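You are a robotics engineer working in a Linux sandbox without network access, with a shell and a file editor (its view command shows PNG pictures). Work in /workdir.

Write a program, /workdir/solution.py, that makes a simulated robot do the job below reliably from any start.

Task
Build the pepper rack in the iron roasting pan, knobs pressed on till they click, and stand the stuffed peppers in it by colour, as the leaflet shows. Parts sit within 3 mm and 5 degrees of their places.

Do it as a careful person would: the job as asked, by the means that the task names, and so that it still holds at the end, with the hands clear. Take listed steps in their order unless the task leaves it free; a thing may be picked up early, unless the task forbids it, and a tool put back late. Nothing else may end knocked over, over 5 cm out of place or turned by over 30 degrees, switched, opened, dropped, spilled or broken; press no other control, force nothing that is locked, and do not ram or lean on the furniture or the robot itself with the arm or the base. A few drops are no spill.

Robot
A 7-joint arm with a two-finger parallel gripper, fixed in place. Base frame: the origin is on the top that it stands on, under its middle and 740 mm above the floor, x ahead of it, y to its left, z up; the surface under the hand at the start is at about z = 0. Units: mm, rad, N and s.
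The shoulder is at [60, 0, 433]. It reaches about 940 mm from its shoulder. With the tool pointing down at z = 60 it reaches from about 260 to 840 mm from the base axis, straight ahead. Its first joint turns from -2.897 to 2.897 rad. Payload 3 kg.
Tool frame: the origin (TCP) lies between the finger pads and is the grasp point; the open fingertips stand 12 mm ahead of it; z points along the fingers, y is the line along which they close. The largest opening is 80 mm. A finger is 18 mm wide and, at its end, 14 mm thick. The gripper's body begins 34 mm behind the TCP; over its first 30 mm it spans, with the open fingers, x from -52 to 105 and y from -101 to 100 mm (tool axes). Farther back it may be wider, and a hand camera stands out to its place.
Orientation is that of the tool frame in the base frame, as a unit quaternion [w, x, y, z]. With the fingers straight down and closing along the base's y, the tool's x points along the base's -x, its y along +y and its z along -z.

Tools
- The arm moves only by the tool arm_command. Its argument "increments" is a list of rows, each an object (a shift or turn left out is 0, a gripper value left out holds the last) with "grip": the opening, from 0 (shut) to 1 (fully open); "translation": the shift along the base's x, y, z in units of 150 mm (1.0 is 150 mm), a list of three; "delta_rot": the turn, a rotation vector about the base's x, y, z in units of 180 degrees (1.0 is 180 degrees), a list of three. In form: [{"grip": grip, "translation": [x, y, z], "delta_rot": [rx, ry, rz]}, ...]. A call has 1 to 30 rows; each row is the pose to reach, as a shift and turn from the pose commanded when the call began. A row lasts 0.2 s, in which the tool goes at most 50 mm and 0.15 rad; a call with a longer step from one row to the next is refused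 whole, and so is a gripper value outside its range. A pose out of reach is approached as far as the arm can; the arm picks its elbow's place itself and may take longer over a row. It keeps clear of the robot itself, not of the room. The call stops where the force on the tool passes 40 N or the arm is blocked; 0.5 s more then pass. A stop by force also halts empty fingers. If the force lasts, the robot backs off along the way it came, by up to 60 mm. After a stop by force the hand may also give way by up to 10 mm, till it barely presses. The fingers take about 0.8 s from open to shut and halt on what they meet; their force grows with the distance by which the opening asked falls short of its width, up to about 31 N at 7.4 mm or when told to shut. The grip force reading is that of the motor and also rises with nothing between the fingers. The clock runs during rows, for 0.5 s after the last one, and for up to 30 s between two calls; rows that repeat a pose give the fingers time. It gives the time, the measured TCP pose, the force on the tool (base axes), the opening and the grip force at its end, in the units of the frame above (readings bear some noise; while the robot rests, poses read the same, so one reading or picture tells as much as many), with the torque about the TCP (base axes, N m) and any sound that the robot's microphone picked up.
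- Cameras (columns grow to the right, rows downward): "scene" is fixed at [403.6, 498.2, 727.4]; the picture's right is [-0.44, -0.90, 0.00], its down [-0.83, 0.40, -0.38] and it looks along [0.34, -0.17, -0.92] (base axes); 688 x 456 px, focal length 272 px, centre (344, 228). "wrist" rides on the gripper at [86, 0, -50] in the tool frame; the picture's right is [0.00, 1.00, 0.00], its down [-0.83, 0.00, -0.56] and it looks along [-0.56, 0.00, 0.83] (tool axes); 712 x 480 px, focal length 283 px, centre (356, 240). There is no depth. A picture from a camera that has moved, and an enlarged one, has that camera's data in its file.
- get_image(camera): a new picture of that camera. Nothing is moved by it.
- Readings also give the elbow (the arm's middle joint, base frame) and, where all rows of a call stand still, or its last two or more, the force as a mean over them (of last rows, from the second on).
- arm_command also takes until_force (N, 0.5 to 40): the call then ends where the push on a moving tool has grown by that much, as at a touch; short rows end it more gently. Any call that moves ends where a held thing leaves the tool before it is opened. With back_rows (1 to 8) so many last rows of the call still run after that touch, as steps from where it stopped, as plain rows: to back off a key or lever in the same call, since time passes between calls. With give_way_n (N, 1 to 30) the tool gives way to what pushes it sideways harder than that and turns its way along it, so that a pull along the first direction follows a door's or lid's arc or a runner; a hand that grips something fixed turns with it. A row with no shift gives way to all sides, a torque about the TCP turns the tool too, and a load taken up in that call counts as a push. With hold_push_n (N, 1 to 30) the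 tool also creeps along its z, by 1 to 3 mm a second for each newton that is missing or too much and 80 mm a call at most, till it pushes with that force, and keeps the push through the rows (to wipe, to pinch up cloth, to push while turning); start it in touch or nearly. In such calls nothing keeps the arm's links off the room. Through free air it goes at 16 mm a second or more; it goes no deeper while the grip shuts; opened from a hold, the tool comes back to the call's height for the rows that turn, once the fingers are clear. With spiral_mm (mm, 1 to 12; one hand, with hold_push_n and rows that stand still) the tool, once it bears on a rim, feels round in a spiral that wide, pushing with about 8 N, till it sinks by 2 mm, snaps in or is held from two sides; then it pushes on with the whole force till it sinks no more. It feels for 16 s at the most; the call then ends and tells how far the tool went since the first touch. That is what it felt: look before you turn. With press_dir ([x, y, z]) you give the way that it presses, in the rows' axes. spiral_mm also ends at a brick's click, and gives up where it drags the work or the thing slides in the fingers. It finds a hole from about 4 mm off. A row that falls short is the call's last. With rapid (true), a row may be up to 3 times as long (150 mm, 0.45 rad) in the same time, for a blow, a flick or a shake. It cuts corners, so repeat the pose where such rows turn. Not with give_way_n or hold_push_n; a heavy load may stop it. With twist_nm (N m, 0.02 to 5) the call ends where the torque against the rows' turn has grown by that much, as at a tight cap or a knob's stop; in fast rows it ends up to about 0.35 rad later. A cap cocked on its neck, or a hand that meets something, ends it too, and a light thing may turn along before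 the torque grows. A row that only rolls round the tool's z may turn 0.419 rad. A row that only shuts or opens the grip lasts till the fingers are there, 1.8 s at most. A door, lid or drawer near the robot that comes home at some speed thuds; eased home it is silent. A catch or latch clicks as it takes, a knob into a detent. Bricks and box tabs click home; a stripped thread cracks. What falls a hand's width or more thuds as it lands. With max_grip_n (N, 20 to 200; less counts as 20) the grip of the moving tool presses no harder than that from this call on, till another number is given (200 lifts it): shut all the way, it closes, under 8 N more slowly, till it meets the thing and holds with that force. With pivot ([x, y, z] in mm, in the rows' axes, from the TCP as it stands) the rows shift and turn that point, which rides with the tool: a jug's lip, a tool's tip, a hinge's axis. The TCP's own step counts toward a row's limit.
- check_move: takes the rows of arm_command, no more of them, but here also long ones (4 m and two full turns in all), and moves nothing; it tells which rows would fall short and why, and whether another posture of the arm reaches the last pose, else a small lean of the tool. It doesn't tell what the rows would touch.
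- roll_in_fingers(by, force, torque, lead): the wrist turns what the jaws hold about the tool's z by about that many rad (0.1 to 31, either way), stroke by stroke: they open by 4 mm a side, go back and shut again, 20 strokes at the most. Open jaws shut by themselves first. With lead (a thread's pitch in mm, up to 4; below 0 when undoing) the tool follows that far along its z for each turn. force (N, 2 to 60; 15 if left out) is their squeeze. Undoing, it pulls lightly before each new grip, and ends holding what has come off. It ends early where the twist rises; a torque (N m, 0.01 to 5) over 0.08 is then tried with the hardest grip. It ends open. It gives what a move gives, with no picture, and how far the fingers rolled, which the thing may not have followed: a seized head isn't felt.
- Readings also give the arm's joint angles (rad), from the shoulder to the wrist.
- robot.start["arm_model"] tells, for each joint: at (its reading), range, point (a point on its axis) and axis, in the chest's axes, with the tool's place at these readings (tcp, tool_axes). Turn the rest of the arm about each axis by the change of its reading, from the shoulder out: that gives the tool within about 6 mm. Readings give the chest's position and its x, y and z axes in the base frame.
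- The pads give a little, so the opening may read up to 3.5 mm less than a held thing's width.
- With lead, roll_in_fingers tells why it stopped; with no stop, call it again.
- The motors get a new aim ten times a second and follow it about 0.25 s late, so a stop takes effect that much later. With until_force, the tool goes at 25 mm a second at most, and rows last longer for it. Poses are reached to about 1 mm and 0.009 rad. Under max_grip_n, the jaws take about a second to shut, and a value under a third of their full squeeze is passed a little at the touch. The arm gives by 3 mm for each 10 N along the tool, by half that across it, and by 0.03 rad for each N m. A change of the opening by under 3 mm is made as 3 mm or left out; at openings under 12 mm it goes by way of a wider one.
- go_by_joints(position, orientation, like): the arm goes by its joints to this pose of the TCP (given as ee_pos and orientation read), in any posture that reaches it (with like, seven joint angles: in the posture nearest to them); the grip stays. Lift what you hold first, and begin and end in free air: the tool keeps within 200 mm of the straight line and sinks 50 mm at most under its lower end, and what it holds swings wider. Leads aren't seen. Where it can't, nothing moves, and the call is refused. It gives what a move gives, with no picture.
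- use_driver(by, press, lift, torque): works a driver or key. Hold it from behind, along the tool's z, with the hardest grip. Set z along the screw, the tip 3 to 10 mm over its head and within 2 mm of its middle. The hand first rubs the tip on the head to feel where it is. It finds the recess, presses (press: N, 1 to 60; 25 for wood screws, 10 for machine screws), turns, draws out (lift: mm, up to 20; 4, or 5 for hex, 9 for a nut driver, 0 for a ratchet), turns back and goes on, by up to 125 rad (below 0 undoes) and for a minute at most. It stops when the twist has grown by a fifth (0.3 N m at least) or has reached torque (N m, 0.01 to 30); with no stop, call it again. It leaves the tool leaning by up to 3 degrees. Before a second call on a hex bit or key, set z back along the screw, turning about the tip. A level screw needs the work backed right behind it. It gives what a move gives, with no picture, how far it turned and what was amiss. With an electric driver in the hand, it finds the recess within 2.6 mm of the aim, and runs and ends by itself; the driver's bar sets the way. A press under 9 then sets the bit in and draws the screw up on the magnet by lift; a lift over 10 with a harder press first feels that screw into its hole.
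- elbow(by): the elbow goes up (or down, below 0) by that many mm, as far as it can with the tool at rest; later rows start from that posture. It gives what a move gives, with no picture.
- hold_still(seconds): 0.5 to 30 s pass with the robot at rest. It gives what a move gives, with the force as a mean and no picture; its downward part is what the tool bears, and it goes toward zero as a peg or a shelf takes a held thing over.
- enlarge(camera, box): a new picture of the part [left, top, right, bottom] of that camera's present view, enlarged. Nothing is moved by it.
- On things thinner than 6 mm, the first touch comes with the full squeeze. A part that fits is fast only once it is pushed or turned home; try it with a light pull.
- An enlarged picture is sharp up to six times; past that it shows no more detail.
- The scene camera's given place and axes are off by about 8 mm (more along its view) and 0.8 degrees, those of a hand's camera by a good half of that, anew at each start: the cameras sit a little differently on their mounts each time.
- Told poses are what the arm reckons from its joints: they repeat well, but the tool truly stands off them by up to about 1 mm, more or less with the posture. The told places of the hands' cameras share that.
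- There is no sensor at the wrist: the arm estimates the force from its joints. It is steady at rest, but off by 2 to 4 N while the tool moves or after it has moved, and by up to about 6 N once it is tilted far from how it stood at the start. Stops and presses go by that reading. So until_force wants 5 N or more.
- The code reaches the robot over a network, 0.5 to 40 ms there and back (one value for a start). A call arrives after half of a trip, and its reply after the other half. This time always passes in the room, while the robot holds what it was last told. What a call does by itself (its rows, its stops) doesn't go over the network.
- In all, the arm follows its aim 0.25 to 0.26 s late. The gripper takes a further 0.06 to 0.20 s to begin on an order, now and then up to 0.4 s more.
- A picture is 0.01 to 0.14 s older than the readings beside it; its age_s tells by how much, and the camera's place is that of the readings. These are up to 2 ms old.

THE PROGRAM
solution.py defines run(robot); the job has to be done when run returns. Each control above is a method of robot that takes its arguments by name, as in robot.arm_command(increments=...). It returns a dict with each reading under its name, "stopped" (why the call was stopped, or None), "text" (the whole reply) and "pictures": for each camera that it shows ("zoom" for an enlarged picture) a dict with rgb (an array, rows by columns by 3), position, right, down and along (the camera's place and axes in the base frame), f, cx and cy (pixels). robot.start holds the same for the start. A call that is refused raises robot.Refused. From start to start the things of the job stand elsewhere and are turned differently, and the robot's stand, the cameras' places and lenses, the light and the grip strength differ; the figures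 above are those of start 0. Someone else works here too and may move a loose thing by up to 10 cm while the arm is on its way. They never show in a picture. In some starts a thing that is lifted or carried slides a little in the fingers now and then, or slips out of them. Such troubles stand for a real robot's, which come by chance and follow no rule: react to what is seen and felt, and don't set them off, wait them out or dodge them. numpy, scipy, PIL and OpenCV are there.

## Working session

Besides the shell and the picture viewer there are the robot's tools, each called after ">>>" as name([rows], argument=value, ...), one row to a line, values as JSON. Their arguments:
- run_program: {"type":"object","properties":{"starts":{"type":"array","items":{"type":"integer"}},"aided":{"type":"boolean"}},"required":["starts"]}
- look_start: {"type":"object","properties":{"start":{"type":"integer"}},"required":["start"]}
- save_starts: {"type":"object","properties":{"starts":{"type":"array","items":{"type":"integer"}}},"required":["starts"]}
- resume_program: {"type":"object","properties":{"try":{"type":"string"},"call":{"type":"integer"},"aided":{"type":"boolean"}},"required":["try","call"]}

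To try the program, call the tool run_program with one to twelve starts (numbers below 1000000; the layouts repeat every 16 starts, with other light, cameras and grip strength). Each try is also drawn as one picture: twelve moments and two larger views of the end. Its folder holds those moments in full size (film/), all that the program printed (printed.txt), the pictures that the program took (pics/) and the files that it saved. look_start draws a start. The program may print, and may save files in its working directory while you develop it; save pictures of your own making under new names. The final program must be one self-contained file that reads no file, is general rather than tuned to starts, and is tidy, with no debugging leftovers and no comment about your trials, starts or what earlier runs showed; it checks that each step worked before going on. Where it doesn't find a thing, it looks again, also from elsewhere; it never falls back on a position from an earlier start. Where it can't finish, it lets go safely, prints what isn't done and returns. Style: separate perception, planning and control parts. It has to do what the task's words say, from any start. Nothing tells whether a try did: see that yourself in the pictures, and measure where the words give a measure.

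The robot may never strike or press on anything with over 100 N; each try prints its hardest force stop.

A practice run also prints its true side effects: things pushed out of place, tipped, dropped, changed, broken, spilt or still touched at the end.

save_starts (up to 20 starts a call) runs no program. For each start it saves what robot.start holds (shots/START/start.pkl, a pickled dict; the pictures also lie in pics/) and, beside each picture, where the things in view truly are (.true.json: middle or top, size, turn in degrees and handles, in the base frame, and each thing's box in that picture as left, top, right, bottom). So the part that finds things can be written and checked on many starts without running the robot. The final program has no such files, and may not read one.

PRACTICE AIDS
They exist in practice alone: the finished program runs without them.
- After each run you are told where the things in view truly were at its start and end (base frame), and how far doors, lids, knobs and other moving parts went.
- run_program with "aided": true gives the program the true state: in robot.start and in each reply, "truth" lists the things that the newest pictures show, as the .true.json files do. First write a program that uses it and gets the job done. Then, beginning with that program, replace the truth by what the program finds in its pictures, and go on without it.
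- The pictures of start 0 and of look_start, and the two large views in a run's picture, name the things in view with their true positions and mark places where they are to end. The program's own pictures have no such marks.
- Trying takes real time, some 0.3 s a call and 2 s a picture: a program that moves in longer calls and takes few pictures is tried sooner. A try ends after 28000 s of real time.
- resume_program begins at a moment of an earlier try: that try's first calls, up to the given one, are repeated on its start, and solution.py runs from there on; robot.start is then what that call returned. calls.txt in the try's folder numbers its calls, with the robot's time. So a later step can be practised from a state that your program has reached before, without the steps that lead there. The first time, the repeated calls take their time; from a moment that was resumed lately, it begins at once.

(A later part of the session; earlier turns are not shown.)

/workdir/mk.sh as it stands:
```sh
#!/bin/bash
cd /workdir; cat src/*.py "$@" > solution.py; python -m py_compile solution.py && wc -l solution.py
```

```bash
cd /workdir && cat src/40_planning.py
```

```text
# ======================================================================================= planning

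SHOULDER = np.array([60.0, 0.0])
CEILING = 260.0
ROW_SHIFT, ROW_TURN = 44.0, 0.135


def polar(pose):
    """A tool pose, or a stack of them, as azimuth, radius, height, heading from the azimuth, lean and roll.
    The heading is counted within the last joint's range."""
    offset = pose[..., :2, 3] - SHOULDER
    azimuth = np.arctan2(offset[..., 1], offset[..., 0])
    heading, lean, roll = tool_angles(pose)
    heading = wrap(heading - azimuth, np.pi / 4)
    return np.stack([azimuth, norm(offset, axis=-1), pose[..., 2, 3], heading, lean, roll], -1)


def from_polar(values):
    azimuth, radius, height, heading, lean, roll = np.asarray(values, float).T
    position = np.stack([SHOULDER[0] + radius * np.cos(azimuth), SHOULDER[1] + radius * np.sin(azimuth), height], -1)
    return tool_pose(position, azimuth + heading, lean, roll)


def sweep(corners, density=1):
    """Tool poses, a row apart, along arcs about the shoulder through these polar corners."""
    poses = []
    for start, end in zip(corners, corners[1:]):
        fine = from_polar(np.linspace(start, end, 41))
        rows = np.r_[0, np.cumsum(np.maximum(norm(np.diff(fine[:, :3, 3], axis=0), axis=1) / ROW_SHIFT,
                                             norm(turn_between(fine[:-1], fine[1:]), axis=1) / ROW_TURN))]
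        if rows[-1] > 1e-3:
            stations = np.linspace(0, rows[-1], int(np.ceil(rows[-1] * density)) + 1)[1:]
            shares = np.interp(np.r_[stations, rows[-1]], rows, np.linspace(0, 1, 41))
            poses += list(from_polar(start + shares[:, None] * (end - start)))
    return np.array(poses) if poses else from_polar(corners[-1:])


class Kinematics:
    """The arm's chain of joints, from the model that comes with the start."""

    def __init__(self, start):
        model, chest = start["arm_model"], np.asarray(start["chest position"])
        self.zero = np.array(model["at"])
        self.low, self.high = np.array(model["range"]).T + [[0.02], [-0.02]]
        self.low[3] = 0.52
        self.points = np.array(model["point"]) + chest
        self.axes = np.array(model["axis"]) / norm(model["axis"], axis=1, keepdims=True)
        self.tool = frame(model["tcp"] + chest, Rotation.from_matrix(np.transpose(model["tool_axes"])).as_rotvec())

    def forward(self, angles):
        """The tool's poses, and points on the joints' axes with these axes, for a stack of postures."""
        carried = np.tile(np.eye(4), (len(angles), 1, 1))
        points, axes = [], []
        for point, axis, turns in zip(self.points, self.axes, (angles - self.zero).T):
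            points.append(carried[:, :3, :3] @ point + carried[:, :3, 3])
            axes.append(carried[:, :3, :3] @ axis)
            joint = np.tile(np.eye(4), (len(angles), 1, 1))
            joint[:, :3, :3] = Rotation.from_rotvec(turns[:, None] * axis).as_matrix()
            joint[:, :3, 3] = point - joint[:, :3, :3] @ point
            carried = carried @ joint
        return carried @ self.tool, np.stack(points, 1), np.stack(axes, 1)

    def solve(self, poses):
        """Postures with the elbow up for a stack of tool poses, and which of the poses they reach."""
        azimuth, _, _, heading, _, _ = polar(poses).T
        angles = np.tile([0, 0.4, 0, 2.2, 0, 0.5, 0], (len(poses), 1)).astype(float)
        angles[:, 0], angles[:, 6] = azimuth, -heading
        mobility = np.array([1, 1, 0.15, 1, 0.6, 1, 1])
        for _ in range(30):
            angles = np.clip(angles, self.low, self.high)
            tool, points, axes = self.forward(angles)
            error = np.c_[(poses - tool)[:, :3, 3] / 300, turn_between(tool, poses)]
            levers = tool[:, None, :3, 3] - points
            jacobian = np.concatenate([np.cross(axes, levers) / 300, axes], 2) * mobility[:, None]
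            jacobian[(angles <= self.low) | (angles >= self.high)] *= 0.3
            gram = np.swapaxes(jacobian, 1, 2) @ jacobian + 3e-4 * np.eye(6)
            step = (jacobian @ np.linalg.solve(gram, error[..., None]))[..., 0] * mobility
            angles = angles + step / np.maximum(1, np.abs(step).max(1, keepdims=True) / 0.4)
        return np.clip(angles, self.low, self.high), (norm(error, axis=1) < 0.004) & (np.abs(angles[:, 2]) < 0.9)


def clearance(points, blocks, enough=20.0):
    """For each set in a stack of point sets, its least distance from the blocks, up to `enough`."""
    least = np.full(points.shape[:2], enough)
    for block in blocks:
        extent = np.abs(block.pose[:3, :3]) @ block.half + enough
        near = np.nonzero(points[..., 2] < block.pose[2, 3] + extent[2])
        candidates = points[near]
        inside = (np.abs(candidates[:, :2] - block.pose[:2, 3]) < extent[:2]).all(1)
        near = near[0][inside], near[1][inside]
        least[near] = np.minimum(least[near], block.distance(candidates[inside]))
    return least.min(1)


@dataclass
class Transfer:
    """One move of a part: where it goes, how it is held, and the tool's poses at both ends."""
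    part: Thing
    spot: Spot
    grasp: Grasp
    pick: np.ndarray
    place: np.ndarray
    cost: float


class Planner:
    """Chooses grasps, viewpoints and routes that are in reach and clear of everything known."""

    def __init__(self, start, world):
        self.kinematics, self.world = Kinematics(start), world
        self.hand = np.concatenate([block.surface(15) for block in HAND])
        self.failures = Counter()
        self.daring = 0.0

    def room(self, poses, opening, obstacles, load=None):
        """The spare room of the hand and its load at each pose."""
        fingers = np.concatenate([Block(*span).surface(7) for span in finger_spans(opening)])
        hand = transform(poses, self.hand)
        room = np.min([clearance(transform(poses, fingers), obstacles, 21) - 1, clearance(hand, obstacles, 26) - 6,
                       (clearance(hand, STAND, 46) - 6) / 2], axis=0)
        if load is not None:
            room = np.minimum(room, clearance(transform(poses, load), obstacles))
        return room

    def strain(self, poses, obstacles):
        """A cost for the arm's posture at each pose; infinite out of reach, or with the forearm against something."""
        angles, reached = self.kinematics.solve(poses)
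        _, points, _ = self.kinematics.forward(angles)
        forearm = points[:, 4, None] + np.linspace(0, 0.6, 5)[:, None] * (points[:, 3] - points[:, 4])[:, None]
        reached &= clearance(forearm, [block for block in obstacles if block not in STAND[1:]], 70) > 66
        spare = np.minimum(angles - self.kinematics.low, self.kinematics.high - angles).min(1)
        return np.where(reached, 1.5 * np.maximum(0, 1 - spare / 0.2) + 0.5 * np.abs(angles[:, 2]), np.inf)

    def cost(self, poses, opening, obstacles, hover=0.0, load=None, least_room=0.0):
        """How awkward each pose is, with the way down to it from `hover` above."""
        _, _, _, heading, lean, roll = polar(poses).T
        cost = np.where((np.abs(lean) < 1.75) & (np.abs(roll) < 0.6), 0.35 * np.abs(heading) + 2 * np.abs(roll), np.inf)
        fine = np.isfinite(cost)
        if fine.any():
            room = self.room(poses[fine], opening, obstacles, load)
            cost[fine] += np.where(room > least_room, 2.5 * np.maximum(0, 1 - room / 9) ** 2, np.inf)
        for height in {0.0, hover}:
            fine = np.isfinite(cost)
            if fine.any():
                cost[fine] += self.strain(raised(poses[fine], height), obstacles)
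        return cost

    def cheapest(self, part, tools, openings, least_room):
        """Of the tool poses offered for each grasp, the best with its cost; grasps with none are left out."""
        best, obstacles = {}, self.world.obstacles(part)
        for opening in set(openings.values()):
            grasps = [grasp for grasp in tools if openings[grasp] == opening]
            costs = self.cost(np.concatenate([tools[grasp] for grasp in grasps]), opening, obstacles, part.kind.hover,
                              least_room=least_room).reshape(len(grasps), -1)
            best.update({grasp: (tools[grasp][cost.argmin()], cost.min())
                         for grasp, cost in zip(grasps, costs) if np.isfinite(cost.min())})
        return best

    def picks(self, part, pose, grasps):
        """How a part at `pose` can be taken. The fingertips may just touch what a fallen part lies on; with
        some daring (mm), tighter places are tried as well, since the hand feels its way down."""
        found = self.cheapest(part, {grasp: pose @ part.kind.turns @ grasp.tool for grasp in grasps},
                              {grasp: grasp.opening for grasp in grasps}, -1.3 - self.daring)
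        return {grasp: (tool, cost + grasp.cost + 2 * self.failures[grasp]) for grasp, (tool, cost) in found.items()}

    def places(self, part, spot, grasps):
        return self.cheapest(part, {grasp: grasp.placings(spot.poses, grasp.tool) for grasp in grasps},
                             {grasp: grasp.release for grasp in grasps}, -1.3 * (tilt_of(spot.pose) > 1))

    @staticmethod
    def ways(part, picks, spot, places, extra=0.0):
        """The transfers that join these picks and places, best first."""
        return sorted((Transfer(part, spot, grasp, pick, places[grasp][0], cost + places[grasp][1] + extra)
                       for grasp, (pick, cost) in picks.items() if grasp in places), key=lambda way: way.cost)

    def transfers(self, parts, seats):
        """The ways to get one of these like, standing parts on towards its seat, best first. Parts and seats are
        paired so that all can be served, and an awkward seat goes first. A part that can't be taken straight
        to its seat is set down at a station, where it can be taken another way."""
        if not parts:
            return
        grasps = parts[0].kind.grasps
        picks = [self.picks(part, part.pose, grasps) for part in parts]
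        places = [self.places(parts[0], seat, grasps) for seat in seats]
        table = [[self.ways(part, pick, seat, place) for seat, place in zip(seats, places)]
                 for part, pick in zip(parts, picks)]
        costs = np.array([[ways[0].cost if ways else 1000.0 for ways in row] for row in table])
        awkward = [min((grasp.cost + cost for grasp, (_, cost) in place.items()), default=np.inf) for place in places]
        for row, column in sorted(zip(*linear_sum_assignment(costs)), key=lambda pair: -awkward[pair[1]]):
            yield from table[row][column]
            for part, pick in zip(parts, picks):
                for station in self.stations(part):
                    if not station.bears(part) and self.picks(part, station.pose, places[column]):
                        yield from self.ways(part, pick, station, self.places(part, station, pick))

    def rescues(self, part, seats):
        """The ways to stand a fallen part up, best first: at once, or by way of one or two beds, from which
        it can be taken better."""
        picks = self.picks(part, part.pose, part.kind.fallen.grasps)
        goals, ways = dict.fromkeys(self.havens(part, seats), 0.0), []
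        for good_enough in (10.0, np.inf, None) if picks else ():
            ways += [way for spot, onward in goals.items()
                     for way in self.ways(part, picks, spot, self.places(part, spot, picks), onward)]
            if good_enough is None or any(way.cost < good_enough for way in ways):
                break
            goals = self.relays(part, goals)
        return sorted(ways, key=lambda way: way.cost)

    def relays(self, part, goals):
        """The beds from which a part can be got to one of the goals. Both come with the cost of going on from them."""
        onward, beds = {}, {}
        for spot in sorted(goals, key=goals.get)[:12]:
            for grasp, (_, cost) in self.places(part, spot, part.kind.fallen.grasps).items():
                onward[grasp] = min(onward.get(grasp, np.inf), cost + goals[spot])
        for bed in self.beds(part):
            if picks := self.picks(part, bed.pose, onward):
                beds[bed] = min(cost + onward[grasp] for grasp, (_, cost) in picks.items())
        return beds

    def placings(self, hold, spot):
        """The tool poses that put a held part on a spot, best first."""
        poses = hold.grasp.placings(spot.poses, inverse(hold.pose))
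        cost = self.cost(poses, hold.grasp.release, self.world.obstacles(), spot.kind.hover, least_room=-3.0)
        return [poses[index] for index in np.argsort(cost) if np.isfinite(cost[index])]

    def sidestep(self, pose, opening, load):
        """The nearest pose at this height from which a load can rise past the robot's platform, which overhangs."""
        poses = np.array([level(*shift) @ pose for shift in sorted(grid((0, 0), 28, 4), key=norm)])
        free = clearance(transform(poses, load), STAND) > 2
        if not free[0]:
            free &= self.room(poses, opening, self.world.obstacles(), load) > 1
            free[free] = np.isfinite(self.strain(poses[free], [])) if free.any() else []
        return poses[free.argmax()]

    def vacant(self, part, spots):
        """Those of the spots where nothing else is in the part's way."""
        others = STAND + [block for thing in self.world.things(self.world.pan, part) for block in thing.blocks()]
        points = np.concatenate([block.surface(8) for block in part.kind.blocks])
        return [spot for spot in spots if clearance(transform(spot.pose, points)[None], others)[0] > 5]

    def board_spots(self, kind, stances):
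        """Spots on the board, where the plate lay."""
        return [Spot(kind, self.world.board @ level(x, y) @ stance)
                for x, y in ((0, -20), (-40, 15), (40, 15)) for stance in stances]

    def stations(self, part):
        """Free spots where a part can stand for a while."""
        world, kind = self.world, part.kind
        spots = [spot for spot in world.homes if spot.kind is kind]
        if kind is KNOB:
            spots = self.board_spots(kind, [np.eye(4)])
        if kind is LEG:
            on_floor = [(-50, 0), (50, 0)] + [(0, yaw) for yaw in np.radians(range(0, 180, 30))]
            spots = world.steps[0] + [Spot(LEG, level(x, 0, PAN_FLOOR, yaw), world.pan) for x, yaw in on_floor] + spots
        return self.vacant(part, spots)

    def havens(self, part, seats):
        """The spots where a fallen part can be stood up. A knob is pressed on only from a grasp of its own."""
        return list(dict.fromkeys(seats * (part.kind is not KNOB) + self.stations(part)))

    def beds(self, part):
        """Free spots where a part can be laid. A leg that lies on a slot or a holder has its pin in the open."""
        world, kind = self.world, part.kind
        if kind.fallen.lying is None:
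            return []
        stances = [level(yaw=yaw) @ kind.fallen.lying for yaw in np.radians(range(0, 360, 30))]
        if kind.round:
            return self.vacant(part, self.board_spots(kind, stances))
        tops = [(level(x, 0, z), world.pan) for x, z in ((-PIN_X, PAN_TOP), (PIN_X, PAN_TOP), (0, PAN_FLOOR))]
        tops += [(raised(spot.pose, HOLDER_HEIGHT), None) for spot in world.homes if spot.kind is LEG]
        return self.vacant(part, [Spot(LEG, top @ stance, owner) for top, owner in tops for stance in stances])

    def viewpoints(self, target, distance, mount, opening, load=None, leans=(5, -10, -25, -40)):
        """Tool poses from which the hand camera looks at a point, with their costs."""
        headings, leans = np.meshgrid(np.radians(np.arange(0, 360, 15)), np.radians(leans))
        poses = tool_pose((0, 0, 0), headings.ravel(), leans.ravel())
        poses[:, :3, 3] = target - transform(poses, transform(mount, [(0, -0.12 * distance, distance)]))[:, 0]
        cost = self.cost(poses, opening, self.world.obstacles(), load=load, least_room=15)
        return poses, np.where(poses[:, 2, 3] <= CEILING, cost, np.inf)

    def better_posture(self, pose, angles, opening, load=None):
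        """The elbow drifts sideways in long moves. Gives the upright posture for this pose, if the arm is far
        from it and the hand has room to change over."""
        (upright,), (reached,) = self.kinematics.solve(pose[None])
        drifted = reached and abs(angles[2]) - abs(upright[2]) > 0.3
        return upright if drifted and self.swing_room(angles, upright, opening, load).min() > 12 else None

    def way_out(self, pose, angles, opening, load=None):
        """If the arm has wound itself up: a free swing to an upright posture nearby, in stages of posture and pose."""
        shifts = [(0, outward, rise, 0, 0, 0) for rise in (0, 60, 120) for outward in (0, -60, 60, -120)]
        postures, reached = self.kinematics.solve(from_polar(polar(pose) + shifts))
        if np.abs(angles - postures[0]).max() > 1.3:
            for posture in postures[reached]:
                room = self.swing_room(angles, posture, opening, load)
                if room[1:].min() > min(12, room[0]):
                    stages = np.linspace(angles, posture, 6)[1:]
                    return list(zip(stages, self.kinematics.forward(stages)[0]))
        return []

    def swing_room(self, start, end, opening, load):
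        """The hand's spare room along the way from one posture to another."""
        poses, _, _ = self.kinematics.forward(np.linspace(start, end, 9))
        return self.room(poses, opening, self.world.obstacles(), load)

    def routes(self, start, goal, opening, load=None, left_out=None):
        """Clear ways from one pose to another, as rows: straight on, or over things and by an easy radius."""
        obstacles = self.world.obstacles(left_out)
        needed = min(15.0, self.room(np.array([start, goal]), opening, obstacles, load=load).min()) - 1.5
        first, last = polar(start), polar(goal)
        ways = [[first, last]]
        for rise in (0, 40, 90, 160):
            for radii in ((0, 2000), (300, 560), (340, 400)):
                upper = np.array([first, first, last, last])
                upper[:, 2] = min(max(first[2], last[2]) + rise, CEILING)
                upper[1:3, 1] = np.clip(upper[1:3, 1], *radii)
                ways += [[first, *upper, last], [first, *upper[1:3], last]]
        for corners in ways:
            poses = sweep(corners, density=2)
            if self.room(poses, opening, obstacles, load=load).min() >= needed \
                    and np.isfinite(self.strain(poses, obstacles)[1:]).all():
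                yield sweep(corners)
```

```bash
cd /workdir && ./mk.sh && grep -nE "truth|pickle|open\(|import " solution.py && cp -r src src_v7 && cp solution.py solution_clean_v7.py.txt && md5sum solution.py
```

```text
2049 solution.py
10:import copy
11:from collections import Counter
12:from dataclasses import dataclass, field
13:from itertools import chain, islice, product
15:import cv2
16:import numpy as np
17:from scipy import ndimage
18:from scipy.optimize import least_squares, linear_sum_assignment
19:from scipy.spatial.transform import Rotation
0f5632324b6cf4d45745ed5c17490cdb  solution.py
```

>>> run_program(starts=[200,201,202,203,204,205,206,207,208,209,210,211], aided=false)

```text
start 200: the program ran to its end; ended at 577 s after 478 calls; force stops 0; side effects: none; picture: runs/032_start200/film.png
truly, at the start (base frame, mm): iron roasting pan middle [555.0, 148.0, 10.0], turned -136.0 degrees; rack leg middle [357.0, 29.0, 38.0], turned -137.0 degrees; rack leg middle [306.0, -19.0, 38.0], turned -137.0 degrees; holed plate middle [383.0, -152.0, 29.0], turned -137.0 degrees; stuffed pepper middle [763.0, 438.0, 40.0], turned -135.0 degrees; stuffed pepper middle [763.0, 359.0, 40.0], turned -135.0 degrees; stuffed pepper middle [684.0, 279.0, 40.0], turned -135.0 degrees; stuffed pepper middle [763.0, 279.0, 40.0], turned -135.0 degrees; stuffed pepper middle [723.0, 398.0, 40.0], turned -135.0 degrees; stuffed pepper middle [644.0, 319.0, 40.0], turned -135.0 degrees; stuffed pepper middle [842.0, 359.0, 40.0], turned -135.0 degrees; stuffed pepper middle [723.0, 319.0, 40.0], turned -135.0 degrees; stuffed pepper middle [684.0, 359.0, 40.0], turned -135.0 degrees; stuffed pepper middle [803.0, 398.0, 40.0], turned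 -135.0 degrees; stuffed pepper middle [723.0, 240.0, 40.0], turned -135.0 degrees; wooden knob middle [255.0, -67.0, 24.0], turned 43.0 degrees
truly, at the end (base frame, mm): iron roasting pan middle [555.0, 148.0, 10.0], turned -136.0 degrees; rack leg middle [473.0, 68.0, 35.0], turned -136.0 degrees; holed plate middle [556.0, 147.0, 52.0], turned -136.0 degrees; stuffed pepper middle [640.0, 168.0, 40.0], turned 7.0 degrees; stuffed pepper middle [579.0, 231.0, 40.0], turned 149.0 degrees; stuffed pepper middle [471.0, 127.0, 40.0], turned 142.0 degrees; stuffed pepper middle [532.0, 64.0, 40.0], turned 164.0 degrees; stuffed pepper middle [569.0, 98.0, 40.0], turned 167.0 degrees; stuffed pepper middle [544.0, 197.0, 40.0], turned 179.0 degrees; stuffed pepper middle [507.0, 162.0, 40.0], turned 149.0 degrees; stuffed pepper middle [604.0, 134.0, 40.0], turned 179.0 degrees; stuffed pepper middle [592.0, 183.0, 40.0], turned -121.0 degrees; stuffed pepper middle [519.0, 114.0, 40.0], turned 59.0 degrees; stuffed pepper middle [556.0, 148.0, 40.0], turned -121.0 degrees; wooden knob middle [473.0, 68.0, 64.0], turned 72.0 degrees; wooden knob middle [638.0, 226.0, 64.0], turned 106.0 degrees
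The rack is built and the peppers stand in it.

start 201: the program ran to its end; ended at 591 s after 472 calls; force stops 0; side effects: none; picture: runs/032_start201/film.png
truly, at the start (base frame, mm): iron roasting pan middle [543.0, 134.0, 10.0], turned -141.0 degrees; rack leg middle [350.0, 44.0, 38.0], turned -135.0 degrees; rack leg middle [301.0, -6.0, 38.0], turned -135.0 degrees; holed plate middle [381.0, -137.0, 29.0], turned -135.0 degrees; stuffed pepper middle [763.0, 438.0, 40.0], turned -135.0 degrees; stuffed pepper middle [763.0, 358.0, 40.0], turned -135.0 degrees; stuffed pepper middle [684.0, 279.0, 40.0], turned -135.0 degrees; stuffed pepper middle [763.0, 279.0, 40.0], turned -135.0 degrees; stuffed pepper middle [723.0, 398.0, 40.0], turned -135.0 degrees; stuffed pepper middle [644.0, 319.0, 40.0], turned -135.0 degrees; stuffed pepper middle [842.0, 358.0, 40.0], turned -135.0 degrees; stuffed pepper middle [723.0, 319.0, 40.0], turned -135.0 degrees; stuffed pepper middle [684.0, 358.0, 40.0], turned -135.0 degrees; stuffed pepper middle [803.0, 398.0, 40.0], turned -135.0 degrees; stuffed pepper middle [723.0, 240.0, 40.0], turned -135.0 degrees; wooden knob middle [263.0, -76.0, 24.0], turned -24.0 degrees
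truly, at the end (base frame, mm): iron roasting pan middle [543.0, 134.0, 10.0], turned -141.0 degrees; holed plate middle [543.0, 133.0, 52.0], turned -141.0 degrees; stuffed pepper middle [629.0, 146.0, 40.0], turned -6.0 degrees; stuffed pepper middle [572.0, 215.0, 40.0], turned 69.0 degrees; stuffed pepper middle [512.0, 51.0, 40.0], turned 145.0 degrees; stuffed pepper middle [457.0, 119.0, 40.0], turned 159.0 degrees; stuffed pepper middle [591.0, 115.0, 40.0], turned 175.0 degrees; stuffed pepper middle [534.0, 183.0, 40.0], turned 174.0 degrees; stuffed pepper middle [495.0, 152.0, 40.0], turned -36.0 degrees; stuffed pepper middle [551.0, 84.0, 40.0], turned -6.0 degrees; stuffed pepper middle [582.0, 166.0, 40.0], turned -111.0 degrees; stuffed pepper middle [504.0, 102.0, 40.0], turned 54.0 degrees; stuffed pepper middle [544.0, 133.0, 40.0], turned -125.0 degrees; wooden knob middle [631.0, 206.0, 64.0], turned 16.0 degrees; wooden knob middle [455.0, 61.0, 64.0], turned -173.0 degrees; rack leaflet middle [799.0, 33.0, 133.0], turned -135.0 degrees
The rack is built and the peppers stand in it.

start 202: the program ran to its end; ended at 582 s after 477 calls; force stops 0; side effects: none; picture: runs/032_start202/film.png
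truly, at the start (base frame, mm): iron roasting pan middle [492.0, -109.0, 10.0], turned -46.0 degrees; rack leg middle [611.0, -273.0, 38.0], turned -46.0 degrees; rack leg middle [659.0, -323.0, 38.0], turned -46.0 degrees; holed plate middle [791.0, -243.0, 29.0], turned -46.0 degrees; stuffed pepper middle [199.0, 127.0, 40.0], turned -45.0 degrees; stuffed pepper middle [278.0, 127.0, 40.0], turned -45.0 degrees; stuffed pepper middle [357.0, 47.0, 40.0], turned -45.0 degrees; stuffed pepper middle [357.0, 127.0, 40.0], turned -45.0 degrees; stuffed pepper middle [238.0, 87.0, 40.0], turned -45.0 degrees; stuffed pepper middle [317.0, 8.0, 40.0], turned -45.0 degrees; stuffed pepper middle [278.0, 206.0, 40.0], turned -45.0 degrees; stuffed pepper middle [317.0, 87.0, 40.0], turned -45.0 degrees; stuffed pepper middle [278.0, 47.0, 40.0], turned -45.0 degrees; stuffed pepper middle [238.0, 166.0, 40.0], turned -45.0 degrees; stuffed pepper middle [397.0, 87.0, 40.0], turned -45.0 degrees; wooden knob middle [705.0, -407.0, 24.0], turned -170.0 degrees
truly, at the end (base frame, mm): iron roasting pan middle [492.0, -109.0, 10.0], turned -46.0 degrees; holed plate middle [492.0, -109.0, 52.0], turned -46.0 degrees; stuffed pepper middle [408.0, -86.0, 40.0], turned -31.0 degrees; stuffed pepper middle [575.0, -133.0, 40.0], turned -46.0 degrees; stuffed pepper middle [512.0, -194.0, 40.0], turned -16.0 degrees; stuffed pepper middle [471.0, -24.0, 40.0], turned -31.0 degrees; stuffed pepper middle [540.0, -98.0, 40.0], turned -16.0 degrees; stuffed pepper middle [507.0, -61.0, 40.0], turned -1.0 degrees; stuffed pepper middle [478.0, -158.0, 40.0], turned -46.0 degrees; stuffed pepper middle [442.0, -123.0, 40.0], turned 179.0 degrees; stuffed pepper middle [458.0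, -73.0, 40.0], turned -61.0 degrees; stuffed pepper middle [491.0, -110.0, 40.0], turned -61.0 degrees; stuffed pepper middle [527.0, -145.0, 40.0], turned -61.0 degrees; wooden knob middle [571.0, -192.0, 64.0], turned -157.0 degrees; wooden knob middle [413.0, -27.0, 64.0], turned 67.0 degrees; rack leaflet middle [720.0, 119.0, 133.0], turned -44.0 degrees
The rack is built and the peppers stand in it.

start 203: the program ran to its end; ended at 644 s after 551 calls; force stops 0; side effects: none; picture: runs/032_start203/film.png
truly, at the start (base frame, mm): iron roasting pan middle [304.0, 201.0, 10.0], turned -166.0 degrees; rack leg middle [236.0, -25.0, 38.0], turned -90.0 degrees; rack leg middle [236.0, -95.0, 38.0], turned -90.0 degrees; holed plate middle [386.0, -130.0, 29.0], turned -90.0 degrees; stuffed pepper middle [230.0, 549.0, 40.0], turned -90.0 degrees; stuffed pepper middle [286.0, 493.0, 40.0], turned -90.0 degrees; stuffed pepper middle [286.0, 381.0, 40.0], turned -90.0 degrees; stuffed pepper middle [342.0, 437.0, 40.0], turned -90.0 degrees; stuffed pepper middle [230.0, 493.0, 40.0], turned -90.0 degrees; stuffed pepper middle [230.0, 381.0, 40.0], turned -90.0 degrees; stuffed pepper middle [342.0, 549.0, 40.0], turned -90.0 degrees; stuffed pepper middle [286.0, 437.0, 40.0], turned -90.0 degrees; stuffed pepper middle [230.0, 437.0, 40.0], turned -90.0 degrees; stuffed pepper middle [286.0, 549.0, 40.0], turned -90.0 degrees; stuffed pepper middle [342.0, 381.0, 40.0], turned -90.0 degrees; wooden knob middle [236.0, -165.0, 24.0], turned 90.0 degrees
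truly, at the end (base frame, mm): iron roasting pan middle [304.0, 201.0, 10.0], turned -166.0 degrees; holed plate middle [304.0, 200.0, 52.0], turned 14.0 degrees; stuffed pepper middle [365.0, 262.0, 40.0], turned -61.0 degrees; stuffed pepper middle [387.0, 177.0, 40.0], turned -46.0 degrees; stuffed pepper middle [220.0, 225.0, 40.0], turned -76.0 degrees; stuffed pepper middle [242.0, 140.0, 40.0], turned -106.0 degrees; stuffed pepper middle [317.0, 249.0, 40.0], turned -31.0 degrees; stuffed pepper middle [269.0, 238.0, 40.0], turned -31.0 degrees; stuffed pepper middle [290.0, 152.0, 40.0], turned -46.0 degrees; stuffed pepper middle [338.0, 163.0, 40.0], turned 164.0 degrees; stuffed pepper middle [352.0, 212.0, 40.0], turned -91.0 degrees; stuffed pepper middle [304.0, 201.0, 40.0], turned -92.0 degrees; stuffed pepper middle [256.0, 190.0, 40.0], turned -91.0 degrees; wooden knob middle [415.0, 228.0, 64.0], turned 163.0 degrees; wooden knob middle [193.0, 174.0, 64.0], turned -45.0 degrees; rack leaflet middle [591.0, 182.0, 133.0], turned -92.0 degrees
Setback: a move ended early: stopped in row 1: the held thing left the tool; the commanded pose is now the measured one.
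The rack is built and the peppers stand in it.

start 204: the program ran to its end; ended at 561 s after 480 calls; force stops 0; side effects: none; picture: runs/032_start204/film.png
truly, at the start (base frame, mm): iron roasting pan middle [336.0, -136.0, 10.0], turned -132.0 degrees; rack leg middle [114.0, -220.0, 38.0], turned -135.0 degrees; rack leg middle [64.0, -269.0, 38.0], turned -135.0 degrees; holed plate middle [146.0, -400.0, 29.0], turned -135.0 degrees; stuffed pepper middle [516.0, 190.0, 40.0], turned -135.0 degrees; stuffed pepper middle [516.0, 111.0, 40.0], turned -135.0 degrees; stuffed pepper middle [436.0, 32.0, 40.0], turned -135.0 degrees; stuffed pepper middle [515.0, 32.0, 40.0], turned -135.0 degrees; stuffed pepper middle [476.0, 151.0, 40.0], turned -135.0 degrees; stuffed pepper middle [397.0, 71.0, 40.0], turned -135.0 degrees; stuffed pepper middle [595.0, 111.0, 40.0], turned -135.0 degrees; stuffed pepper middle [476.0, 71.0, 40.0], turned -135.0 degrees; stuffed pepper middle [436.0, 111.0, 40.0], turned -135.0 degrees; stuffed pepper middle [555.0, 151.0, 40.0], turned -135.0 degrees; stuffed pepper middle [476.0, -8.0, 40.0], turned -135.0 degrees; wooden knob middle [44.0, -323.0, 24.0], turned 47.0 degrees
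truly, at the end (base frame, mm): iron roasting pan middle [336.0, -136.0, 10.0], turned -132.0 degrees; rack leg middle [261.0, -222.0, 35.0], turned -132.0 degrees; holed plate middle [337.0, -136.0, 52.0], turned -131.0 degrees; stuffed pepper middle [420.0, -109.0, 40.0], turned 154.0 degrees; stuffed pepper middle [353.0, -51.0, 40.0], turned 169.0 degrees; stuffed pepper middle [320.0, -222.0, 40.0], turned -176.0 degrees; stuffed pepper middle [254.0, -163.0, 40.0], turned -176.0 degrees; stuffed pepper middle [386.0, -147.0, 40.0], turned -176.0 degrees; stuffed pepper middle [287.0, -126.0, 40.0], turned -177.0 degrees; stuffed pepper middle [321.0, -87.0, 40.0], turned 169.0 degrees; stuffed pepper middle [353.0, -183.0, 40.0], turned -176.0 degrees; stuffed pepper middle [369.0, -99.0, 40.0], turned -132.0 degrees; stuffed pepper middle [304.0, -173.0, 40.0], turned -177.0 degrees; stuffed pepper middle [337.0, -136.0, 40.0], turned -132.0 degrees; wooden knob middle [261.0, -222.0, 64.0], turned 111.0 degrees; wooden knob middle [412.0, -50.0, 64.0], turned 107.0 degrees
The rack is built and the peppers stand in it.

start 205: the program ran to its end; ended at 586 s after 476 calls; force stops 0; side effects: none; picture: runs/032_start205/film.png
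truly, at the start (base frame, mm): iron roasting pan middle [534.0, 135.0, 10.0], turned -131.0 degrees; rack leg middle [361.0, 28.0, 38.0], turned -135.0 degrees; rack leg middle [312.0, -22.0, 38.0], turned -135.0 degrees; holed plate middle [393.0, -153.0, 29.0], turned -135.0 degrees; stuffed pepper middle [763.0, 438.0, 40.0], turned -135.0 degrees; stuffed pepper middle [763.0, 359.0, 40.0], turned -135.0 degrees; stuffed pepper middle [684.0, 279.0, 40.0], turned -135.0 degrees; stuffed pepper middle [763.0, 279.0, 40.0], turned -135.0 degrees; stuffed pepper middle [723.0, 398.0, 40.0], turned -135.0 degrees; stuffed pepper middle [644.0, 319.0, 40.0], turned -135.0 degrees; stuffed pepper middle [842.0, 359.0, 40.0], turned -135.0 degrees; stuffed pepper middle [723.0, 319.0, 40.0], turned -135.0 degrees; stuffed pepper middle [684.0, 359.0, 40.0], turned -135.0 degrees; stuffed pepper middle [803.0, 398.0, 40.0], turned -135.0 degrees; stuffed pepper middle [723.0, 240.0, 40.0], turned -135.0 degrees; wooden knob middle [291.0, -68.0, 24.0], turned -179.0 degrees
truly, at the end (base frame, mm): iron roasting pan middle [534.0, 135.0, 10.0], turned -131.0 degrees; holed plate middle [534.0, 134.0, 52.0], turned -131.0 degrees; stuffed pepper middle [617.0, 163.0, 40.0], turned 4.0 degrees; stuffed pepper middle [518.0, 49.0, 40.0], turned -101.0 degrees; stuffed pepper middle [550.0, 221.0, 40.0], turned -25.0 degrees; stuffed pepper middle [452.0, 106.0, 40.0], turned 169.0 degrees; stuffed pepper middle [582.0, 125.0, 40.0], turned -176.0 degrees; stuffed pepper middle [551.0, 87.0, 40.0], turned -176.0 degrees; stuffed pepper middle [484.0, 144.0, 40.0], turned -26.0 degrees; stuffed pepper middle [517.0, 182.0, 40.0], turned -176.0 degrees; stuffed pepper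 middle [568.0, 173.0, 40.0], turned -131.0 degrees; stuffed pepper middle [533.0, 135.0, 40.0], turned 64.0 degrees; stuffed pepper middle [501.0, 97.0, 40.0], turned -116.0 degrees; wooden knob middle [609.0, 221.0, 64.0], turned 125.0 degrees; wooden knob middle [460.0, 48.0, 64.0], turned 132.0 degrees; rack leaflet middle [789.0, -20.0, 133.0], turned -130.0 degrees
The rack is built and the peppers stand in it.

start 206: the program ran to its end; ended at 560 s after 480 calls; force stops 0; side effects: none; picture: runs/032_start206/film.png
truly, at the start (base frame, mm): iron roasting pan middle [281.0, -91.0, 10.0], turned -130.0 degrees; rack leg middle [114.0, -220.0, 38.0], turned -135.0 degrees; rack leg middle [64.0, -269.0, 38.0], turned -135.0 degrees; holed plate middle [146.0, -400.0, 29.0], turned -135.0 degrees; stuffed pepper middle [516.0, 190.0, 40.0], turned -135.0 degrees; stuffed pepper middle [516.0, 111.0, 40.0], turned -135.0 degrees; stuffed pepper middle [436.0, 32.0, 40.0], turned -135.0 degrees; stuffed pepper middle [515.0, 32.0, 40.0], turned -135.0 degrees; stuffed pepper middle [476.0, 151.0, 40.0], turned -135.0 degrees; stuffed pepper middle [397.0, 71.0, 40.0], turned -135.0 degrees; stuffed pepper middle [595.0, 111.0, 40.0], turned -135.0 degrees; stuffed pepper middle [476.0, 71.0, 40.0], turned -135.0 degrees; stuffed pepper middle [436.0, 111.0, 40.0], turned -135.0 degrees; stuffed pepper middle [555.0, 150.0, 40.0], turned -135.0 degrees; stuffed pepper middle [476.0, -8.0, 40.0], turned -135.0 degrees; wooden knob middle [15.0, -319.0, 24.0], turned 45.0 degrees
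truly, at the end (base frame, mm): iron roasting pan middle [281.0, -91.0, 10.0], turned -130.0 degrees; rack leg middle [355.0, -4.0, 35.0], turned -130.0 degrees; holed plate middle [281.0, -90.0, 52.0], turned -130.0 degrees; stuffed pepper middle [199.0, -119.0, 40.0], turned 154.0 degrees; stuffed pepper middle [297.0, -4.0, 40.0], turned 174.0 degrees; stuffed pepper middle [364.0, -62.0, 40.0], turned -175.0 degrees; stuffed pepper middle [266.0, -176.0, 40.0], turned 175.0 degrees; stuffed pepper middle [332.0, -100.0, 40.0], turned -160.0 degrees; stuffed pepper middle [298.0, -139.0, 40.0], turned -161.0 degrees; stuffed pepper middle [263.0, -43.0, 40.0], turned 171.0 degrees; stuffed pepper middle [232.0, -81.0, 40.0], turned -160.0 degrees; stuffed pepper middle [314.0, -52.0, 40.0], turned -130.0 degrees; stuffed pepper middle [281.0, -90.0, 40.0], turned -116.0 degrees; stuffed pepper middle [249.0, -128.0, 40.0], turned -175.0 degrees; wooden knob middle [355.0, -4.0, 64.0], turned 155.0 degrees; wooden knob middle [207.0, -178.0, 64.0], turned -141.0 degrees
The rack is built and the peppers stand in it.

start 207: the program ran to its end; ended at 597 s after 516 calls; force stops 0; side effects: none; picture: runs/032_start207/film.png
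truly, at the start (base frame, mm): iron roasting pan middle [264.0, 178.0, 10.0], turned -89.0 degrees; rack leg middle [215.0, -27.0, 38.0], turned -89.0 degrees; rack leg middle [216.0, -97.0, 38.0], turned -89.0 degrees; holed plate middle [366.0, -129.0, 29.0], turned -89.0 degrees; stuffed pepper middle [230.0, 549.0, 40.0], turned -90.0 degrees; stuffed pepper middle [286.0, 493.0, 40.0], turned -90.0 degrees; stuffed pepper middle [286.0, 381.0, 40.0], turned -90.0 degrees; stuffed pepper middle [342.0, 437.0, 40.0], turned -90.0 degrees; stuffed pepper middle [230.0, 493.0, 40.0], turned -90.0 degrees; stuffed pepper middle [230.0, 381.0, 40.0], turned -90.0 degrees; stuffed pepper middle [342.0, 549.0, 40.0], turned -90.0 degrees; stuffed pepper middle [286.0, 437.0, 40.0], turned -90.0 degrees; stuffed pepper middle [230.0, 437.0, 40.0], turned -90.0 degrees; stuffed pepper middle [286.0, 549.0, 40.0], turned -90.0 degrees; stuffed pepper middle [342.0, 381.0, 40.0], turned -90.0 degrees; wooden knob middle [245.0, -170.0, 24.0], turned 1.0 degrees
truly, at the end (base frame, mm): iron roasting pan middle [264.0, 178.0, 10.0], turned -89.0 degrees; holed plate middle [265.0, 179.0, 52.0], turned -89.0 degrees; stuffed pepper middle [222.0, 103.0, 40.0], turned -164.0 degrees; stuffed pepper middle [308.0, 253.0, 40.0], turned -149.0 degrees; stuffed pepper middle [221.0, 253.0, 40.0], turned -150.0 degrees; stuffed pepper middle [309.0, 104.0, 40.0], turned -149.0 degrees; stuffed pepper middle [309.0, 155.0, 40.0], turned -119.0 degrees; stuffed pepper middle [307.0, 203.0, 40.0], turned -119.0 degrees; stuffed pepper middle [222.0, 152.0, 40.0], turned -149.0 degrees; stuffed pepper middle [220.0, 203.0, 40.0], turned -134.0 degrees; stuffed pepper middle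 [264.0, 229.0, 40.0], turned -90.0 degrees; stuffed pepper middle [265.0, 179.0, 40.0], turned -89.0 degrees; stuffed pepper middle [266.0, 128.0, 40.0], turned -105.0 degrees; wooden knob middle [263.0, 293.0, 64.0], turned 100.0 degrees; wooden knob middle [266.0, 64.0, 64.0], turned -119.0 degrees; rack leaflet middle [573.0, 248.0, 133.0], turned -86.0 degrees
Setback: the knob is not where it was.
The rack is built and the peppers stand in it.

start 208: the program ran to its end; ended at 584 s after 478 calls; force stops 0; side effects: none; picture: runs/032_start208/film.png
truly, at the start (base frame, mm): iron roasting pan middle [543.0, 153.0, 10.0], turned -136.0 degrees; rack leg middle [361.0, 28.0, 38.0], turned -135.0 degrees; rack leg middle [312.0, -22.0, 38.0], turned -135.0 degrees; holed plate middle [393.0, -153.0, 29.0], turned -135.0 degrees; stuffed pepper middle [763.0, 438.0, 40.0], turned -135.0 degrees; stuffed pepper middle [763.0, 358.0, 40.0], turned -135.0 degrees; stuffed pepper middle [684.0, 279.0, 40.0], turned -135.0 degrees; stuffed pepper middle [763.0, 279.0, 40.0], turned -135.0 degrees; stuffed pepper middle [723.0, 398.0, 40.0], turned -135.0 degrees; stuffed pepper middle [644.0, 319.0, 40.0], turned -135.0 degrees; stuffed pepper middle [842.0, 358.0, 40.0], turned -135.0 degrees; stuffed pepper middle [723.0, 319.0, 40.0], turned -135.0 degrees; stuffed pepper middle [684.0, 358.0, 40.0], turned -135.0 degrees; stuffed pepper middle [803.0, 398.0, 40.0], turned -135.0 degrees; stuffed pepper middle [723.0, 240.0, 40.0], turned -135.0 degrees; wooden knob middle [275.0, -76.0, 24.0], turned -110.0 degrees
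truly, at the end (base frame, mm): iron roasting pan middle [543.0, 153.0, 10.0], turned -136.0 degrees; holed plate middle [543.0, 152.0, 52.0], turned -136.0 degrees; stuffed pepper middle [628.0, 172.0, 40.0], turned 14.0 degrees; stuffed pepper middle [566.0, 236.0, 40.0], turned 149.0 degrees; stuffed pepper middle [458.0, 132.0, 40.0], turned -31.0 degrees; stuffed pepper middle [519.0, 69.0, 40.0], turned -16.0 degrees; stuffed pepper middle [555.0, 103.0, 40.0], turned 179.0 degrees; stuffed pepper middle [590.0, 137.0, 40.0], turned 179.0 degrees; stuffed pepper middle [494.0, 167.0, 40.0], turned -35.0 degrees; stuffed pepper middle [530.0, 201.0, 40.0], turned 179.0 degrees; stuffed pepper middle [543.0, 152.0, 40.0], turned -121.0 degrees; stuffed pepper middle [508.0, 119.0, 40.0], turned 59.0 degrees; stuffed pepper middle [577.0, 187.0, 40.0], turned -122.0 degrees; wooden knob middle [461.0, 74.0, 64.0], turned -82.0 degrees; wooden knob middle [625.0, 231.0, 64.0], turned -105.0 degrees; rack leaflet middle [788.0, -7.0, 133.0], turned -125.0 degrees
The rack is built and the peppers stand in it.

start 209: the program ran to its end; ended at 561 s after 482 calls; force stops 0; side effects: none; picture: runs/032_start209/film.png
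truly, at the start (base frame, mm): iron roasting pan middle [278.0, -95.0, 10.0], turned -137.0 degrees; rack leg middle [114.0, -220.0, 38.0], turned -135.0 degrees; rack leg middle [64.0, -269.0, 38.0], turned -135.0 degrees; holed plate middle [146.0, -400.0, 29.0], turned -135.0 degrees; stuffed pepper middle [516.0, 190.0, 40.0], turned -135.0 degrees; stuffed pepper middle [516.0, 111.0, 40.0], turned -135.0 degrees; stuffed pepper middle [436.0, 32.0, 40.0], turned -135.0 degrees; stuffed pepper middle [515.0, 32.0, 40.0], turned -135.0 degrees; stuffed pepper middle [476.0, 151.0, 40.0], turned -135.0 degrees; stuffed pepper middle [397.0, 71.0, 40.0], turned -135.0 degrees; stuffed pepper middle [595.0, 111.0, 40.0], turned -135.0 degrees; stuffed pepper middle [476.0, 71.0, 40.0], turned -135.0 degrees; stuffed pepper middle [436.0, 111.0, 40.0], turned -135.0 degrees; stuffed pepper middle [555.0, 150.0, 40.0], turned -135.0 degrees; stuffed pepper middle [476.0, -8.0, 40.0], turned -135.0 degrees; wooden knob middle [28.0, -337.0, 24.0], turned 25.0 degrees
truly, at the end (base frame, mm): iron roasting pan middle [278.0, -95.0, 10.0], turned -137.0 degrees; rack leg middle [195.0, -173.0, 35.0], turned -137.0 degrees; holed plate middle [278.0, -95.0, 52.0], turned -137.0 degrees; stuffed pepper middle [364.0, -77.0, 40.0], turned 163.0 degrees; stuffed pepper middle [193.0, -114.0, 40.0], turned 165.0 degrees; stuffed pepper middle [253.0, -179.0, 40.0], turned 178.0 degrees; stuffed pepper middle [303.0, -13.0, 40.0], turned 178.0 degrees; stuffed pepper middle [326.0, -111.0, 40.0], turned -167.0 degrees; stuffed pepper middle [290.0, -144.0, 40.0], turned -168.0 degrees; stuffed pepper middle [230.0, -80.0, 40.0], turned 163.0 degrees; stuffed pepper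 middle [268.0, -47.0, 40.0], turned 175.0 degrees; stuffed pepper middle [315.0, -61.0, 40.0], turned -137.0 degrees; stuffed pepper middle [241.0, -129.0, 40.0], turned -167.0 degrees; stuffed pepper middle [279.0, -95.0, 40.0], turned -137.0 degrees; wooden knob middle [362.0, -17.0, 64.0], turned 114.0 degrees; wooden knob middle [195.0, -173.0, 64.0], turned -148.0 degrees
The rack is built and the peppers stand in it.

start 210: the program ran to its end; ended at 664 s after 546 calls; force stops 0; side effects: none; picture: runs/032_start210/film.png
truly, at the start (base frame, mm): iron roasting pan middle [396.0, 0.0, 10.0], turned -141.0 degrees; rack leg middle [217.0, -113.0, 38.0], turned -138.0 degrees; rack leg middle [165.0, -160.0, 38.0], turned -138.0 degrees; holed plate middle [239.0, -295.0, 29.0], turned -138.0 degrees; stuffed pepper middle [622.0, 296.0, 40.0], turned -135.0 degrees; stuffed pepper middle [622.0, 217.0, 40.0], turned -135.0 degrees; stuffed pepper middle [542.0, 138.0, 40.0], turned -135.0 degrees; stuffed pepper middle [622.0, 138.0, 40.0], turned -135.0 degrees; stuffed pepper middle [582.0, 257.0, 40.0], turned -135.0 degrees; stuffed pepper middle [503.0, 177.0, 40.0], turned -135.0 degrees; stuffed pepper middle [701.0, 217.0, 40.0], turned -135.0 degrees; stuffed pepper middle [582.0, 177.0, 40.0], turned -135.0 degrees; stuffed pepper middle [542.0, 217.0, 40.0], turned -135.0 degrees; stuffed pepper middle [661.0, 257.0, 40.0], turned -135.0 degrees; stuffed pepper middle [582.0, 98.0, 40.0], turned -135.0 degrees; wooden knob middle [105.0, -225.0, 24.0], turned -76.0 degrees
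truly, at the end (base frame, mm): iron roasting pan middle [396.0, 0.0, 10.0], turned -141.0 degrees; holed plate middle [396.0, 1.0, 52.0], turned -141.0 degrees; stuffed pepper middle [311.0, -12.0, 40.0], turned 144.0 degrees; stuffed pepper middle [481.0, 14.0, 40.0], turned -21.0 degrees; stuffed pepper middle [427.0, 83.0, 40.0], turned 164.0 degrees; stuffed pepper middle [365.0, -81.0, 40.0], turned 164.0 degrees; stuffed pepper middle [404.0, -49.0, 40.0], turned 174.0 degrees; stuffed pepper middle [444.0, -18.0, 40.0], turned 174.0 degrees; stuffed pepper middle [349.0, 19.0, 40.0], turned 159.0 degrees; stuffed pepper middle [388.0, 51.0, 40.0], turned -171.0 degrees; stuffed pepper middle [396.0, 0.0, 40.0], turned -141.0 degrees; stuffed pepper middle [435.0, 33.0, 40.0], turned -137.0 degrees; stuffed pepper middle [357.0, -30.0, 40.0], turned -141.0 degrees; wooden knob middle [308.0, -71.0, 64.0], turned -22.0 degrees; wooden knob middle [485.0, 72.0, 64.0], turned 33.0 degrees; rack leaflet middle [631.0, -196.0, 133.0], turned -135.0 degrees
The rack is built and the peppers stand in it.

start 211: the program ran to its end; ended at 576 s after 494 calls; force stops 0; side effects: none; picture: runs/032_start211/film.png
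truly, at the start (base frame, mm): iron roasting pan middle [373.0, -78.0, 10.0], turned 135.0 degrees; rack leg middle [136.0, -172.0, 38.0], turned -135.0 degrees; rack leg middle [86.0, -222.0, 38.0], turned -135.0 degrees; holed plate middle [167.0, -353.0, 29.0], turned -135.0 degrees; stuffed pepper middle [551.0, 225.0, 40.0], turned -135.0 degrees; stuffed pepper middle [551.0, 146.0, 40.0], turned -135.0 degrees; stuffed pepper middle [472.0, 67.0, 40.0], turned -135.0 degrees; stuffed pepper middle [551.0, 67.0, 40.0], turned -135.0 degrees; stuffed pepper middle [511.0, 186.0, 40.0], turned -135.0 degrees; stuffed pepper middle [432.0, 107.0, 40.0], turned -135.0 degrees; stuffed pepper middle [630.0, 146.0, 40.0], turned -135.0 degrees; stuffed pepper middle [511.0, 107.0, 40.0], turned -135.0 degrees; stuffed pepper middle [472.0, 146.0, 40.0], turned -135.0 degrees; stuffed pepper middle [590.0, 186.0, 40.0], turned -135.0 degrees; stuffed pepper middle [511.0, 27.0, 40.0], turned -135.0 degrees; wooden knob middle [37.0, -271.0, 24.0], turned 45.0 degrees
truly, at the end (base frame, mm): iron roasting pan middle [373.0, -78.0, 10.0], turned 135.0 degrees; holed plate middle [372.0, -79.0, 52.0], turned -45.0 degrees; stuffed pepper middle [288.0, -56.0, 40.0], turned -120.0 degrees; stuffed pepper middle [350.0, 5.0, 40.0], turned -105.0 degrees; stuffed pepper middle [394.0, -162.0, 40.0], turned -105.0 degrees; stuffed pepper middle [456.0, -100.0, 40.0], turned -105.0 degrees; stuffed pepper middle [385.0, -30.0, 40.0], turned -91.0 degrees; stuffed pepper middle [420.0, -65.0, 40.0], turned -90.0 degrees; stuffed pepper middle [323.0, -91.0, 40.0], turned -106.0 degrees; stuffed pepper middle [358.0, -127.0, 40.0], turned -91.0 degrees; stuffed pepper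 middle [372.0, -78.0, 40.0], turned -150.0 degrees; stuffed pepper middle [407.0, -114.0, 40.0], turned -151.0 degrees; stuffed pepper middle [337.0, -43.0, 40.0], turned -150.0 degrees; wooden knob middle [292.0, 3.0, 64.0], turned 90.0 degrees; wooden knob middle [452.0, -159.0, 64.0], turned 135.0 degrees; rack leaflet middle [495.0, -315.0, 133.0], turned -134.0 degrees
The rack is built and the peppers stand in it.
```

```bash
cd /workdir && ls runs/032_start203 runs/032_start203/film | head -40; cat runs/032_start203/printed.txt | cut -c1-300; grep -n -i "left the tool\|thud" runs/032_start*/calls.txt | cut -c1-250 | head; head -c 600 runs/032_start203/calls.txt
```

```text
runs/032_start203:
calls.txt
film
film.png
pics
printed.txt
solution.py

runs/032_start203/film:
00_0s.png
01_34s.png
02_74s.png
03_97s.png
04_124s.png
05_155s.png
06_213s.png
07_264s.png
08_330s.png
09_411s.png
10_539s.png
11_644s.png
Setback: a move ended early: stopped in row 1: the held thing left the tool; the commanded pose is now the measured one.
The rack is built and the peppers stand in it.
1 3.8 s arm_command
2 3.8 s get_image
3 5.9 s arm_command
4 6.0 s get_image
5 8.1 s arm_command
6 8.2 s get_image
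7 10.3 s arm_command
8 10.3 s get_image
9 11.9 s arm_command
10 11.9 s get_image
11 13.9 s arm_command
12 13.9 s get_image
13 15.9 s arm_command
14 15.9 s get_image
15 17.8 s arm_command
16 17.9 s get_image
17 33.8 s go_by_joints
18 33.9 s check_move
19 36.9 s arm_command
20 38.4 s go_by_joints
21 38.4 s check_move
22 41.4 s arm_command
23 42.8 s go_by_joints
24 42.8 s get_image
25 42.9 s check_move
26 45.2 s arm_command
27 45.2 s get_image
28 45.3 s check_move
29 47.5 s arm_comman
```

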